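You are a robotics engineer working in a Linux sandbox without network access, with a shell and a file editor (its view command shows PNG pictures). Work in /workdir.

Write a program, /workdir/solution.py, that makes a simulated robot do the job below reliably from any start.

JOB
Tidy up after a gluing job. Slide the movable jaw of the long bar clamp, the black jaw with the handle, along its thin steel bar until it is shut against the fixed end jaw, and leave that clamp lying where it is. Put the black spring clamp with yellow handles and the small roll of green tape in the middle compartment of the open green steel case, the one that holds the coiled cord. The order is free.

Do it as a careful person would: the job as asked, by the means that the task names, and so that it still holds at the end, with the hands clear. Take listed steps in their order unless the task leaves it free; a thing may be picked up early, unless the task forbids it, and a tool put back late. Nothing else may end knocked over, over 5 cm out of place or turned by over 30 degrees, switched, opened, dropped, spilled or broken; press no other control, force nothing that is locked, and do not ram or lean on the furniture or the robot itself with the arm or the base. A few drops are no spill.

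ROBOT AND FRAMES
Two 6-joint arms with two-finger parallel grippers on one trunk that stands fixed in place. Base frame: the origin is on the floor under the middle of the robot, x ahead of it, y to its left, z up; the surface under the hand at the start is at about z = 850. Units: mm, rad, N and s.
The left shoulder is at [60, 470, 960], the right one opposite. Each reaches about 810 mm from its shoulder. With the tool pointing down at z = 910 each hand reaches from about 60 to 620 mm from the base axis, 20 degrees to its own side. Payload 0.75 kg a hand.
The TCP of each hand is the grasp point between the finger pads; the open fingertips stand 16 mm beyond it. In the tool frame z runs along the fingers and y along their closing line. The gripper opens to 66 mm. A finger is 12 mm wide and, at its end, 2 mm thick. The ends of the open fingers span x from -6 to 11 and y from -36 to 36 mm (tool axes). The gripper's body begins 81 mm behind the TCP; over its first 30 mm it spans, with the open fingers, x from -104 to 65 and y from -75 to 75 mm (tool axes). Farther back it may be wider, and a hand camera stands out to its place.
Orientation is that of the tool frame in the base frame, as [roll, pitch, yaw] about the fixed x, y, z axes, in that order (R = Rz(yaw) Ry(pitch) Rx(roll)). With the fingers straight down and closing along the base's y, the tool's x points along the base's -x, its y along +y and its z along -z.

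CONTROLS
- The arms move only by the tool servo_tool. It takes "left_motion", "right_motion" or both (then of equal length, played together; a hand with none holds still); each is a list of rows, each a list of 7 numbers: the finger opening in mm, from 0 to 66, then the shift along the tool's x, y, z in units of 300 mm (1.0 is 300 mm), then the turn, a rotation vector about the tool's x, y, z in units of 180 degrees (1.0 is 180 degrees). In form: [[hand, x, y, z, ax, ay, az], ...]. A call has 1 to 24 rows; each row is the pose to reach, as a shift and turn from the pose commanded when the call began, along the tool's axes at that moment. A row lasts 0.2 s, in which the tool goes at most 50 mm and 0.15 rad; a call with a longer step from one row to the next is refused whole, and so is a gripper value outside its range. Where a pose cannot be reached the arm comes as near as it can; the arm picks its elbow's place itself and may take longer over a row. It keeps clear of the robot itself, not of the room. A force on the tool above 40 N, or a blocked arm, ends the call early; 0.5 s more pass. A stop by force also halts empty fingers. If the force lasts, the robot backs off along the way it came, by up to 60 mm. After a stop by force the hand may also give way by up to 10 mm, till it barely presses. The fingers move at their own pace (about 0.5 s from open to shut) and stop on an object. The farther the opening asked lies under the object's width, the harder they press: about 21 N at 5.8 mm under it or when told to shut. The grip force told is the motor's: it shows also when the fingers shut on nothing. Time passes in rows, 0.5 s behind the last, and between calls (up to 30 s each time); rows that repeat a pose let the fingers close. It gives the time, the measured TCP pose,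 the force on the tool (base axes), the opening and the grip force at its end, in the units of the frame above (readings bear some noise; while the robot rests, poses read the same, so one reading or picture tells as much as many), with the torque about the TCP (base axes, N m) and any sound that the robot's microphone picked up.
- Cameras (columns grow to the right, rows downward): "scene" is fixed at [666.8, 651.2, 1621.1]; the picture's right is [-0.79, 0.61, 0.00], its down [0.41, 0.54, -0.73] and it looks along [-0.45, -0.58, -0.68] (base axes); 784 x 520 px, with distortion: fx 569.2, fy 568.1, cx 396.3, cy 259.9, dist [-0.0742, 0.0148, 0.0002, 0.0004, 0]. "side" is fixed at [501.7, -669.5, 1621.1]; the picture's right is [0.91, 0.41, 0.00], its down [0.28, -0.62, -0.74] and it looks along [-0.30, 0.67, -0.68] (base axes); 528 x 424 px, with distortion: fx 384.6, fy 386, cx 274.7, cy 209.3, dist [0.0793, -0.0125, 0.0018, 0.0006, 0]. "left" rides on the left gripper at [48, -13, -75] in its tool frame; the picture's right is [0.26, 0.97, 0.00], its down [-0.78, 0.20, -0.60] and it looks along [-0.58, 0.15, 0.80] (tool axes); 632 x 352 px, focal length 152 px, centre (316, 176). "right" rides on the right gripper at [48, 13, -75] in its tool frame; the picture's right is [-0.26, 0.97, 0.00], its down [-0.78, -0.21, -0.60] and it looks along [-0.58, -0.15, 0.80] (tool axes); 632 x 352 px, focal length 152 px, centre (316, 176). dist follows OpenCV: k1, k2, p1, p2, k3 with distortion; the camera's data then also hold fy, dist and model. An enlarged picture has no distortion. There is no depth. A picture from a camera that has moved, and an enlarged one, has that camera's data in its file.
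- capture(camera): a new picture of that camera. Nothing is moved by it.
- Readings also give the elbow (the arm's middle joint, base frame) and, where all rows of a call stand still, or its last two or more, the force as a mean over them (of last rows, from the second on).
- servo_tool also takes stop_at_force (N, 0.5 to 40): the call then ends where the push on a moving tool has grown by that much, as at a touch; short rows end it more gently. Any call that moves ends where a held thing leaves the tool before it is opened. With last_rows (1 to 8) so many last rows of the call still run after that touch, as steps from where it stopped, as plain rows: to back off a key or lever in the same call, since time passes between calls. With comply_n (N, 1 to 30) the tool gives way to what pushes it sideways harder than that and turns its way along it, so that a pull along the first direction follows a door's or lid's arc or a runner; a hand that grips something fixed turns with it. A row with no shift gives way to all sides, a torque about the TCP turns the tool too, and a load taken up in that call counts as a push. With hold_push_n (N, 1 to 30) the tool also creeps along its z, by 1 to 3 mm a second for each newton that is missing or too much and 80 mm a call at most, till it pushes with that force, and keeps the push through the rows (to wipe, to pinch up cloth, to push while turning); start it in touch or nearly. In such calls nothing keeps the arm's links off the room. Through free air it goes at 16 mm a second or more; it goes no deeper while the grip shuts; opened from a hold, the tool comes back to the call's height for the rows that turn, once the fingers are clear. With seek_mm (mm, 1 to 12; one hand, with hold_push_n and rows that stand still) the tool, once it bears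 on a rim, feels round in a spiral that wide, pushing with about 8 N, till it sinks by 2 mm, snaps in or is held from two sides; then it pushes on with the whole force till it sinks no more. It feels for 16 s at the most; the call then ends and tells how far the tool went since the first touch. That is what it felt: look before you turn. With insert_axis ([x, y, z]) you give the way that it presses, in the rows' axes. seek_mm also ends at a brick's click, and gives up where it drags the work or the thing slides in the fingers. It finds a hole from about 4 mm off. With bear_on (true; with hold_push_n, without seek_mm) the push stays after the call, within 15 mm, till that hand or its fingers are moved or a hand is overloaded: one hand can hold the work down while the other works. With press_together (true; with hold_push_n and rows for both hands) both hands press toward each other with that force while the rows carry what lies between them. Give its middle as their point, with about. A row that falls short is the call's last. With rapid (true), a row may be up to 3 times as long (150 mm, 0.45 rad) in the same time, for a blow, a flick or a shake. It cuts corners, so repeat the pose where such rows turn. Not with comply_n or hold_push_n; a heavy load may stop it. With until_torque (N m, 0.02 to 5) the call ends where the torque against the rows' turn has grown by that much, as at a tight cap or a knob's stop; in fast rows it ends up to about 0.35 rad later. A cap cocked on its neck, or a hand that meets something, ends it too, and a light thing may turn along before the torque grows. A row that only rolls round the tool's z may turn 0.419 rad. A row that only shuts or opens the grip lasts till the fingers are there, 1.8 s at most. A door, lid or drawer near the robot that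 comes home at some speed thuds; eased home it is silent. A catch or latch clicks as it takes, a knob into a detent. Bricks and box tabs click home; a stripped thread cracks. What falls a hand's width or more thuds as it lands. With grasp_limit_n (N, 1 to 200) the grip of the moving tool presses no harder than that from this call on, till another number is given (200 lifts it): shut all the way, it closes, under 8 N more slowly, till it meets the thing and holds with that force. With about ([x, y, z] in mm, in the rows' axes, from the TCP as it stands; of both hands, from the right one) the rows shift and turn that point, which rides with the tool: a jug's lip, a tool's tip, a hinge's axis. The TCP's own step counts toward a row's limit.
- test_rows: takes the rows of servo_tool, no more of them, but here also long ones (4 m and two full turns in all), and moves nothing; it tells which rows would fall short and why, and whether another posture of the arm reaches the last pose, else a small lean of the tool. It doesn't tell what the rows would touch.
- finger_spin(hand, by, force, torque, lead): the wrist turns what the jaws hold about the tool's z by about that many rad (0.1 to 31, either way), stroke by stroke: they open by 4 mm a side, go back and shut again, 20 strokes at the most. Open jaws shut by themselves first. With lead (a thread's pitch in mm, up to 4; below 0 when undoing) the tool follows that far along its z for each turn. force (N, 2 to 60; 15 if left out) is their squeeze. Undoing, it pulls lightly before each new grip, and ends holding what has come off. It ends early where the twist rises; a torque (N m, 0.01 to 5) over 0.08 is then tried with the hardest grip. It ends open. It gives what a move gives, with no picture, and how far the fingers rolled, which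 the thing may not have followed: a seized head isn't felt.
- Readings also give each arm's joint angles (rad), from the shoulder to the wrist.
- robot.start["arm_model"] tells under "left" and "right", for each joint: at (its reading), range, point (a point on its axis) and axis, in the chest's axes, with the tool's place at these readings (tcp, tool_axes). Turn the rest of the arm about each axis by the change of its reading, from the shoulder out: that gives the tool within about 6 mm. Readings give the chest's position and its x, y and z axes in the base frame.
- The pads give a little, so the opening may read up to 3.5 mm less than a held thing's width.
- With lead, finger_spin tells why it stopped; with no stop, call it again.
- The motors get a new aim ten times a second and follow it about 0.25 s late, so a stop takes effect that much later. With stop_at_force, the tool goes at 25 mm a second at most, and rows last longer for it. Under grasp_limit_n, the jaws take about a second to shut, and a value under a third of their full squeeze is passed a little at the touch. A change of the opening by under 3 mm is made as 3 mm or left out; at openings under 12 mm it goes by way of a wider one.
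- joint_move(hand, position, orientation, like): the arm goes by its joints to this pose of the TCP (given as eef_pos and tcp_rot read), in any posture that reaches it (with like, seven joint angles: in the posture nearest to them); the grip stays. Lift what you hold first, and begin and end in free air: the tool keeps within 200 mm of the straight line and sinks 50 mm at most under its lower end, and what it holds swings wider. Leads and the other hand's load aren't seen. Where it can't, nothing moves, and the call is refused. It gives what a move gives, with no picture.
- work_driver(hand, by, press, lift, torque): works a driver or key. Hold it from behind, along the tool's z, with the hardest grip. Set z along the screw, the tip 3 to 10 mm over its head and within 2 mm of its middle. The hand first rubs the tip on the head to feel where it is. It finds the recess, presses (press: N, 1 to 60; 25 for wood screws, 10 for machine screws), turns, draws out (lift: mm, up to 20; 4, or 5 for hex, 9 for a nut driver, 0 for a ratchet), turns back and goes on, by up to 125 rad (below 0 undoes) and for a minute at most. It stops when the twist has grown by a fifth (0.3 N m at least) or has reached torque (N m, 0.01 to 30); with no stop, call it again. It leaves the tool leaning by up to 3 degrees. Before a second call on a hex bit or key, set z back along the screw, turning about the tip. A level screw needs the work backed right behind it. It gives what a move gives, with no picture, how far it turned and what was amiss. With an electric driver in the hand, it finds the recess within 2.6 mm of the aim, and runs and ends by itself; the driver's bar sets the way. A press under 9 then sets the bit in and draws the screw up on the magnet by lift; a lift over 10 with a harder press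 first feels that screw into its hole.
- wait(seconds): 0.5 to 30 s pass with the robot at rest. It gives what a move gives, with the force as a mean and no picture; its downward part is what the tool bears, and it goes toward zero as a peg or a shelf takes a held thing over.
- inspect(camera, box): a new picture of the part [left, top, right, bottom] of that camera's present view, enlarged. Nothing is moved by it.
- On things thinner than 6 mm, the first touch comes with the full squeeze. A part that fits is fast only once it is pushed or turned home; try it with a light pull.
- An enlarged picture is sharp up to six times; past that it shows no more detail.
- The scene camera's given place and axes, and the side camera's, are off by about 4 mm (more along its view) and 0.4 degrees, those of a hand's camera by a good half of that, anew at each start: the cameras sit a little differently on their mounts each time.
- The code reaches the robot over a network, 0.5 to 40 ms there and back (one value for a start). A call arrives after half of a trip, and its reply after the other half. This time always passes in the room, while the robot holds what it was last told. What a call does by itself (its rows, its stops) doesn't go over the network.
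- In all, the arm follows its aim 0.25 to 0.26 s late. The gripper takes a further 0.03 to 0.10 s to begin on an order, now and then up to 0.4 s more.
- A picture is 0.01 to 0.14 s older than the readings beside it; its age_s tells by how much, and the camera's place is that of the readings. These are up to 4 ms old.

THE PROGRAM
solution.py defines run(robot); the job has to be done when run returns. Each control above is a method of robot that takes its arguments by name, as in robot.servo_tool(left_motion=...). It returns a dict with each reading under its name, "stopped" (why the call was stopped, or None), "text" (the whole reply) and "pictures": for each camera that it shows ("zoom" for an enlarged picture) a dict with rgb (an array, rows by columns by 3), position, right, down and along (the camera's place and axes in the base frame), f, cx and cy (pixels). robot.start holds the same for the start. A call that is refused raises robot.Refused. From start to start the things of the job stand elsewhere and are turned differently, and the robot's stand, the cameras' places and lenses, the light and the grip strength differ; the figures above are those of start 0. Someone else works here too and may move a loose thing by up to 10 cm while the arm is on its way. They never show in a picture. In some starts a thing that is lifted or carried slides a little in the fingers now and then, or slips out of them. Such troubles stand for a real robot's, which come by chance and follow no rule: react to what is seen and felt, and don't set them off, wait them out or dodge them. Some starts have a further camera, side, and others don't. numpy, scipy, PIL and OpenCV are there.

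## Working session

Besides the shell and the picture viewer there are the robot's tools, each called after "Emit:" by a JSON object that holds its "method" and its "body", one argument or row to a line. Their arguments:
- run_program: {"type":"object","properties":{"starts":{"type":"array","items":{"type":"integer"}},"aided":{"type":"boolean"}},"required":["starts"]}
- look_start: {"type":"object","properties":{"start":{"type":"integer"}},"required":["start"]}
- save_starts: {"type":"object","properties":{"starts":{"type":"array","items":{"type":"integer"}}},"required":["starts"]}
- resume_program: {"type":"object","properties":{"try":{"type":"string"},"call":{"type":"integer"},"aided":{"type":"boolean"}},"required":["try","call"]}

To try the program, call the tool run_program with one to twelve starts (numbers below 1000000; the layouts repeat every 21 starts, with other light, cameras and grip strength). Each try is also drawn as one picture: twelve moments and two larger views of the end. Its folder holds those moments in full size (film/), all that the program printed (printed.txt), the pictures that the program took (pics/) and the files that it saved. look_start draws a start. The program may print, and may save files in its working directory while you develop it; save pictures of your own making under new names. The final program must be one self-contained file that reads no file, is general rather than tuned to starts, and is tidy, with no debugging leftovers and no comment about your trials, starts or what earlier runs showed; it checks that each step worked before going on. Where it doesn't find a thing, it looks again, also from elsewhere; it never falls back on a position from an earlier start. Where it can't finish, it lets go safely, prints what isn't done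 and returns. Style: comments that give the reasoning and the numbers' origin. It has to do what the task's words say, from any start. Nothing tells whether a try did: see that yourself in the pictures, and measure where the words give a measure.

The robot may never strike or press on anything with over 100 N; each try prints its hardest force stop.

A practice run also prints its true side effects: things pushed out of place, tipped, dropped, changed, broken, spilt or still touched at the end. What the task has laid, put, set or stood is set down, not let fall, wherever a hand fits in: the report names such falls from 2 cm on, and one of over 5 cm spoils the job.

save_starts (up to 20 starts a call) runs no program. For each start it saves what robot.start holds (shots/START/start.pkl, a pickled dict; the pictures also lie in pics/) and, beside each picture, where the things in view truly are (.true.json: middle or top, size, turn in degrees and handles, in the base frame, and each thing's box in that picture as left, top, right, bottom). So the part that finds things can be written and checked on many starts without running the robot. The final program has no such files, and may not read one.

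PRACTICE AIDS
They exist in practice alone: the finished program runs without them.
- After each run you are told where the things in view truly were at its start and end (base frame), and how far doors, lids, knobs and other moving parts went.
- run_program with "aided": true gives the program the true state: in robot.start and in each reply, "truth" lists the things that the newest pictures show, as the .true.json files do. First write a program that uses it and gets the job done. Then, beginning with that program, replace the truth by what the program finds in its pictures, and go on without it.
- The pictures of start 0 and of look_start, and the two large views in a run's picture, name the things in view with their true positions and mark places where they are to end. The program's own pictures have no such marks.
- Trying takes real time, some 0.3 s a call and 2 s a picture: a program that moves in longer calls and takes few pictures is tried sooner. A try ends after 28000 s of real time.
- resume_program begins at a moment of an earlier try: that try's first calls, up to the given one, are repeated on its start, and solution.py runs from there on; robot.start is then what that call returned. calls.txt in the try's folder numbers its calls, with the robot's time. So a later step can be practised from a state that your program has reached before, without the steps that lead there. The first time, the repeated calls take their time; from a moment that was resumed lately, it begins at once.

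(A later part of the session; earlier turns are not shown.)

Emit:
{"method": "run_program", "body": {
  "starts": [1],
  "aided": true
}}

```text
start 1: the program ran to its end; ended at 188 s after 153 calls; force stops 0; side effects: none; picture: runs/010_start1/film.png
truly, at the start (base frame, mm): bar clamp jaw middle [330.0, -249.0, 864.0], slid to 100.0 (shut -35.0, open 300.0); spring clamp middle [558.0, 96.0, 862.0], turned -74.0 degrees; steel case middle bay top [367.0, 405.0, 854.0], turned -90.0 degrees; insulating tape middle [387.0, 68.0, 859.0], turned 145.0 degrees; steel drill case latch middle [254.0, 250.0, 902.0], turned to 172.0 degrees (shut 0.0, open 172.0); square battery catch middle [332.0, 227.0, 883.0], turned to -0.0 degrees (shut 0.0, open 7.0); square battery middle [351.0, 266.0, 883.0], turned 90.0 degrees; old cordless drill middle [456.0, 305.0, 883.0], turned 90.0 degrees; old cordless drill trigger middle [463.0, 304.0, 883.0], slid to -0.0 (shut 0.0, open 8.0); steel case handle middle [229.0, 397.0, 897.0], turned to 28.2 degrees (shut 0.0, open 85.0); bar clamp middle [308.0, -234.0, 864.0], turned 0.0 degrees; box charger plug middle [445.0, 355.0, 871.0], turned -174.0 degrees; sanding block middle [580.0, -100.0, 865.0], turned -10.0 degrees; box charger cord middle [365.0, 425.0, 871.0]; old cordless drill direction switch middle [540.0, 330.0, 882.0], slid to 0.0 (shut 0.0, open 12.0); steel drill case middle [406.0, 400.0, 896.0], turned -90.0 degrees
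truly, at the end (base frame, mm): bar clamp jaw middle [340.0, -389.0, 864.0], slid to -35.0 (shut -35.0, open 300.0); spring clamp middle [358.0, 387.0, 884.0], turned 0.0 degrees; steel case middle bay top [367.0, 405.0, 854.0], turned -90.0 degrees; insulating tape middle [357.0, 434.0, 871.0], turned -72.0 degrees; steel drill case latch middle [254.0, 250.0, 902.0], turned to 172.0 degrees (shut 0.0, open 172.0); steel case handle middle [229.0, 397.0, 897.0], turned to 28.3 degrees (shut 0.0, open 85.0); square battery middle [351.0, 266.0, 883.0], turned 90.0 degrees; bar clamp middle [312.0, -240.0, 860.0], turned 2.0 degrees; box charger cord middle [365.0, 425.0, 871.0]; box charger plug middle [447.0, 355.0, 871.0], turned 1.0 degrees; steel drill case middle [406.0, 400.0, 896.0], turned -90.0 degrees; old cordless drill trigger middle [463.0, 304.0, 883.0], slid to -0.0 (shut 0.0, open 8.0); old cordless drill middle [456.0, 305.0, 883.0], turned 90.0 degrees; box charger middle [387.0, 542.0, 903.0], turned -90.0 degrees
truly, parts that move: bar clamp jaw slides from -35 (shut) to 300 (open) mm: 100 at the start, -35 to 100.1 on the way, -35 at the end; steel drill case latch turns from 0 (shut) to 172 (open) degrees: 172 at the start, 172 to 172 on the way, 172 at the end; square battery catch turns from 0 (shut) to 7 (open) degrees: -0 at the start, -0 to -0 on the way, -0 at the end; old cordless drill trigger slides from 0 (shut) to 8 (open) mm: -0 at the start, -0 to -0 on the way, -0 at the end; steel case handle turns from 0 (shut) to 85 (open) degrees: 28.2 at the start, 28.2 to 28.3 on the way, 28.3 at the end; old cordless drill direction switch slides from 0 (shut) to 12 (open) mm: 0 at the start, 0 to 0 on the way, -0 at the end; steel drill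 case latch turns from 0 (shut) to 172 (open) degrees: 172 at the start, 172 to 172 on the way, 172 at the end; steel drill case latch turns from 0 (shut) to 172 (open) degrees: 172 at the start, 172 to 172 on the way, 172 at the end
```

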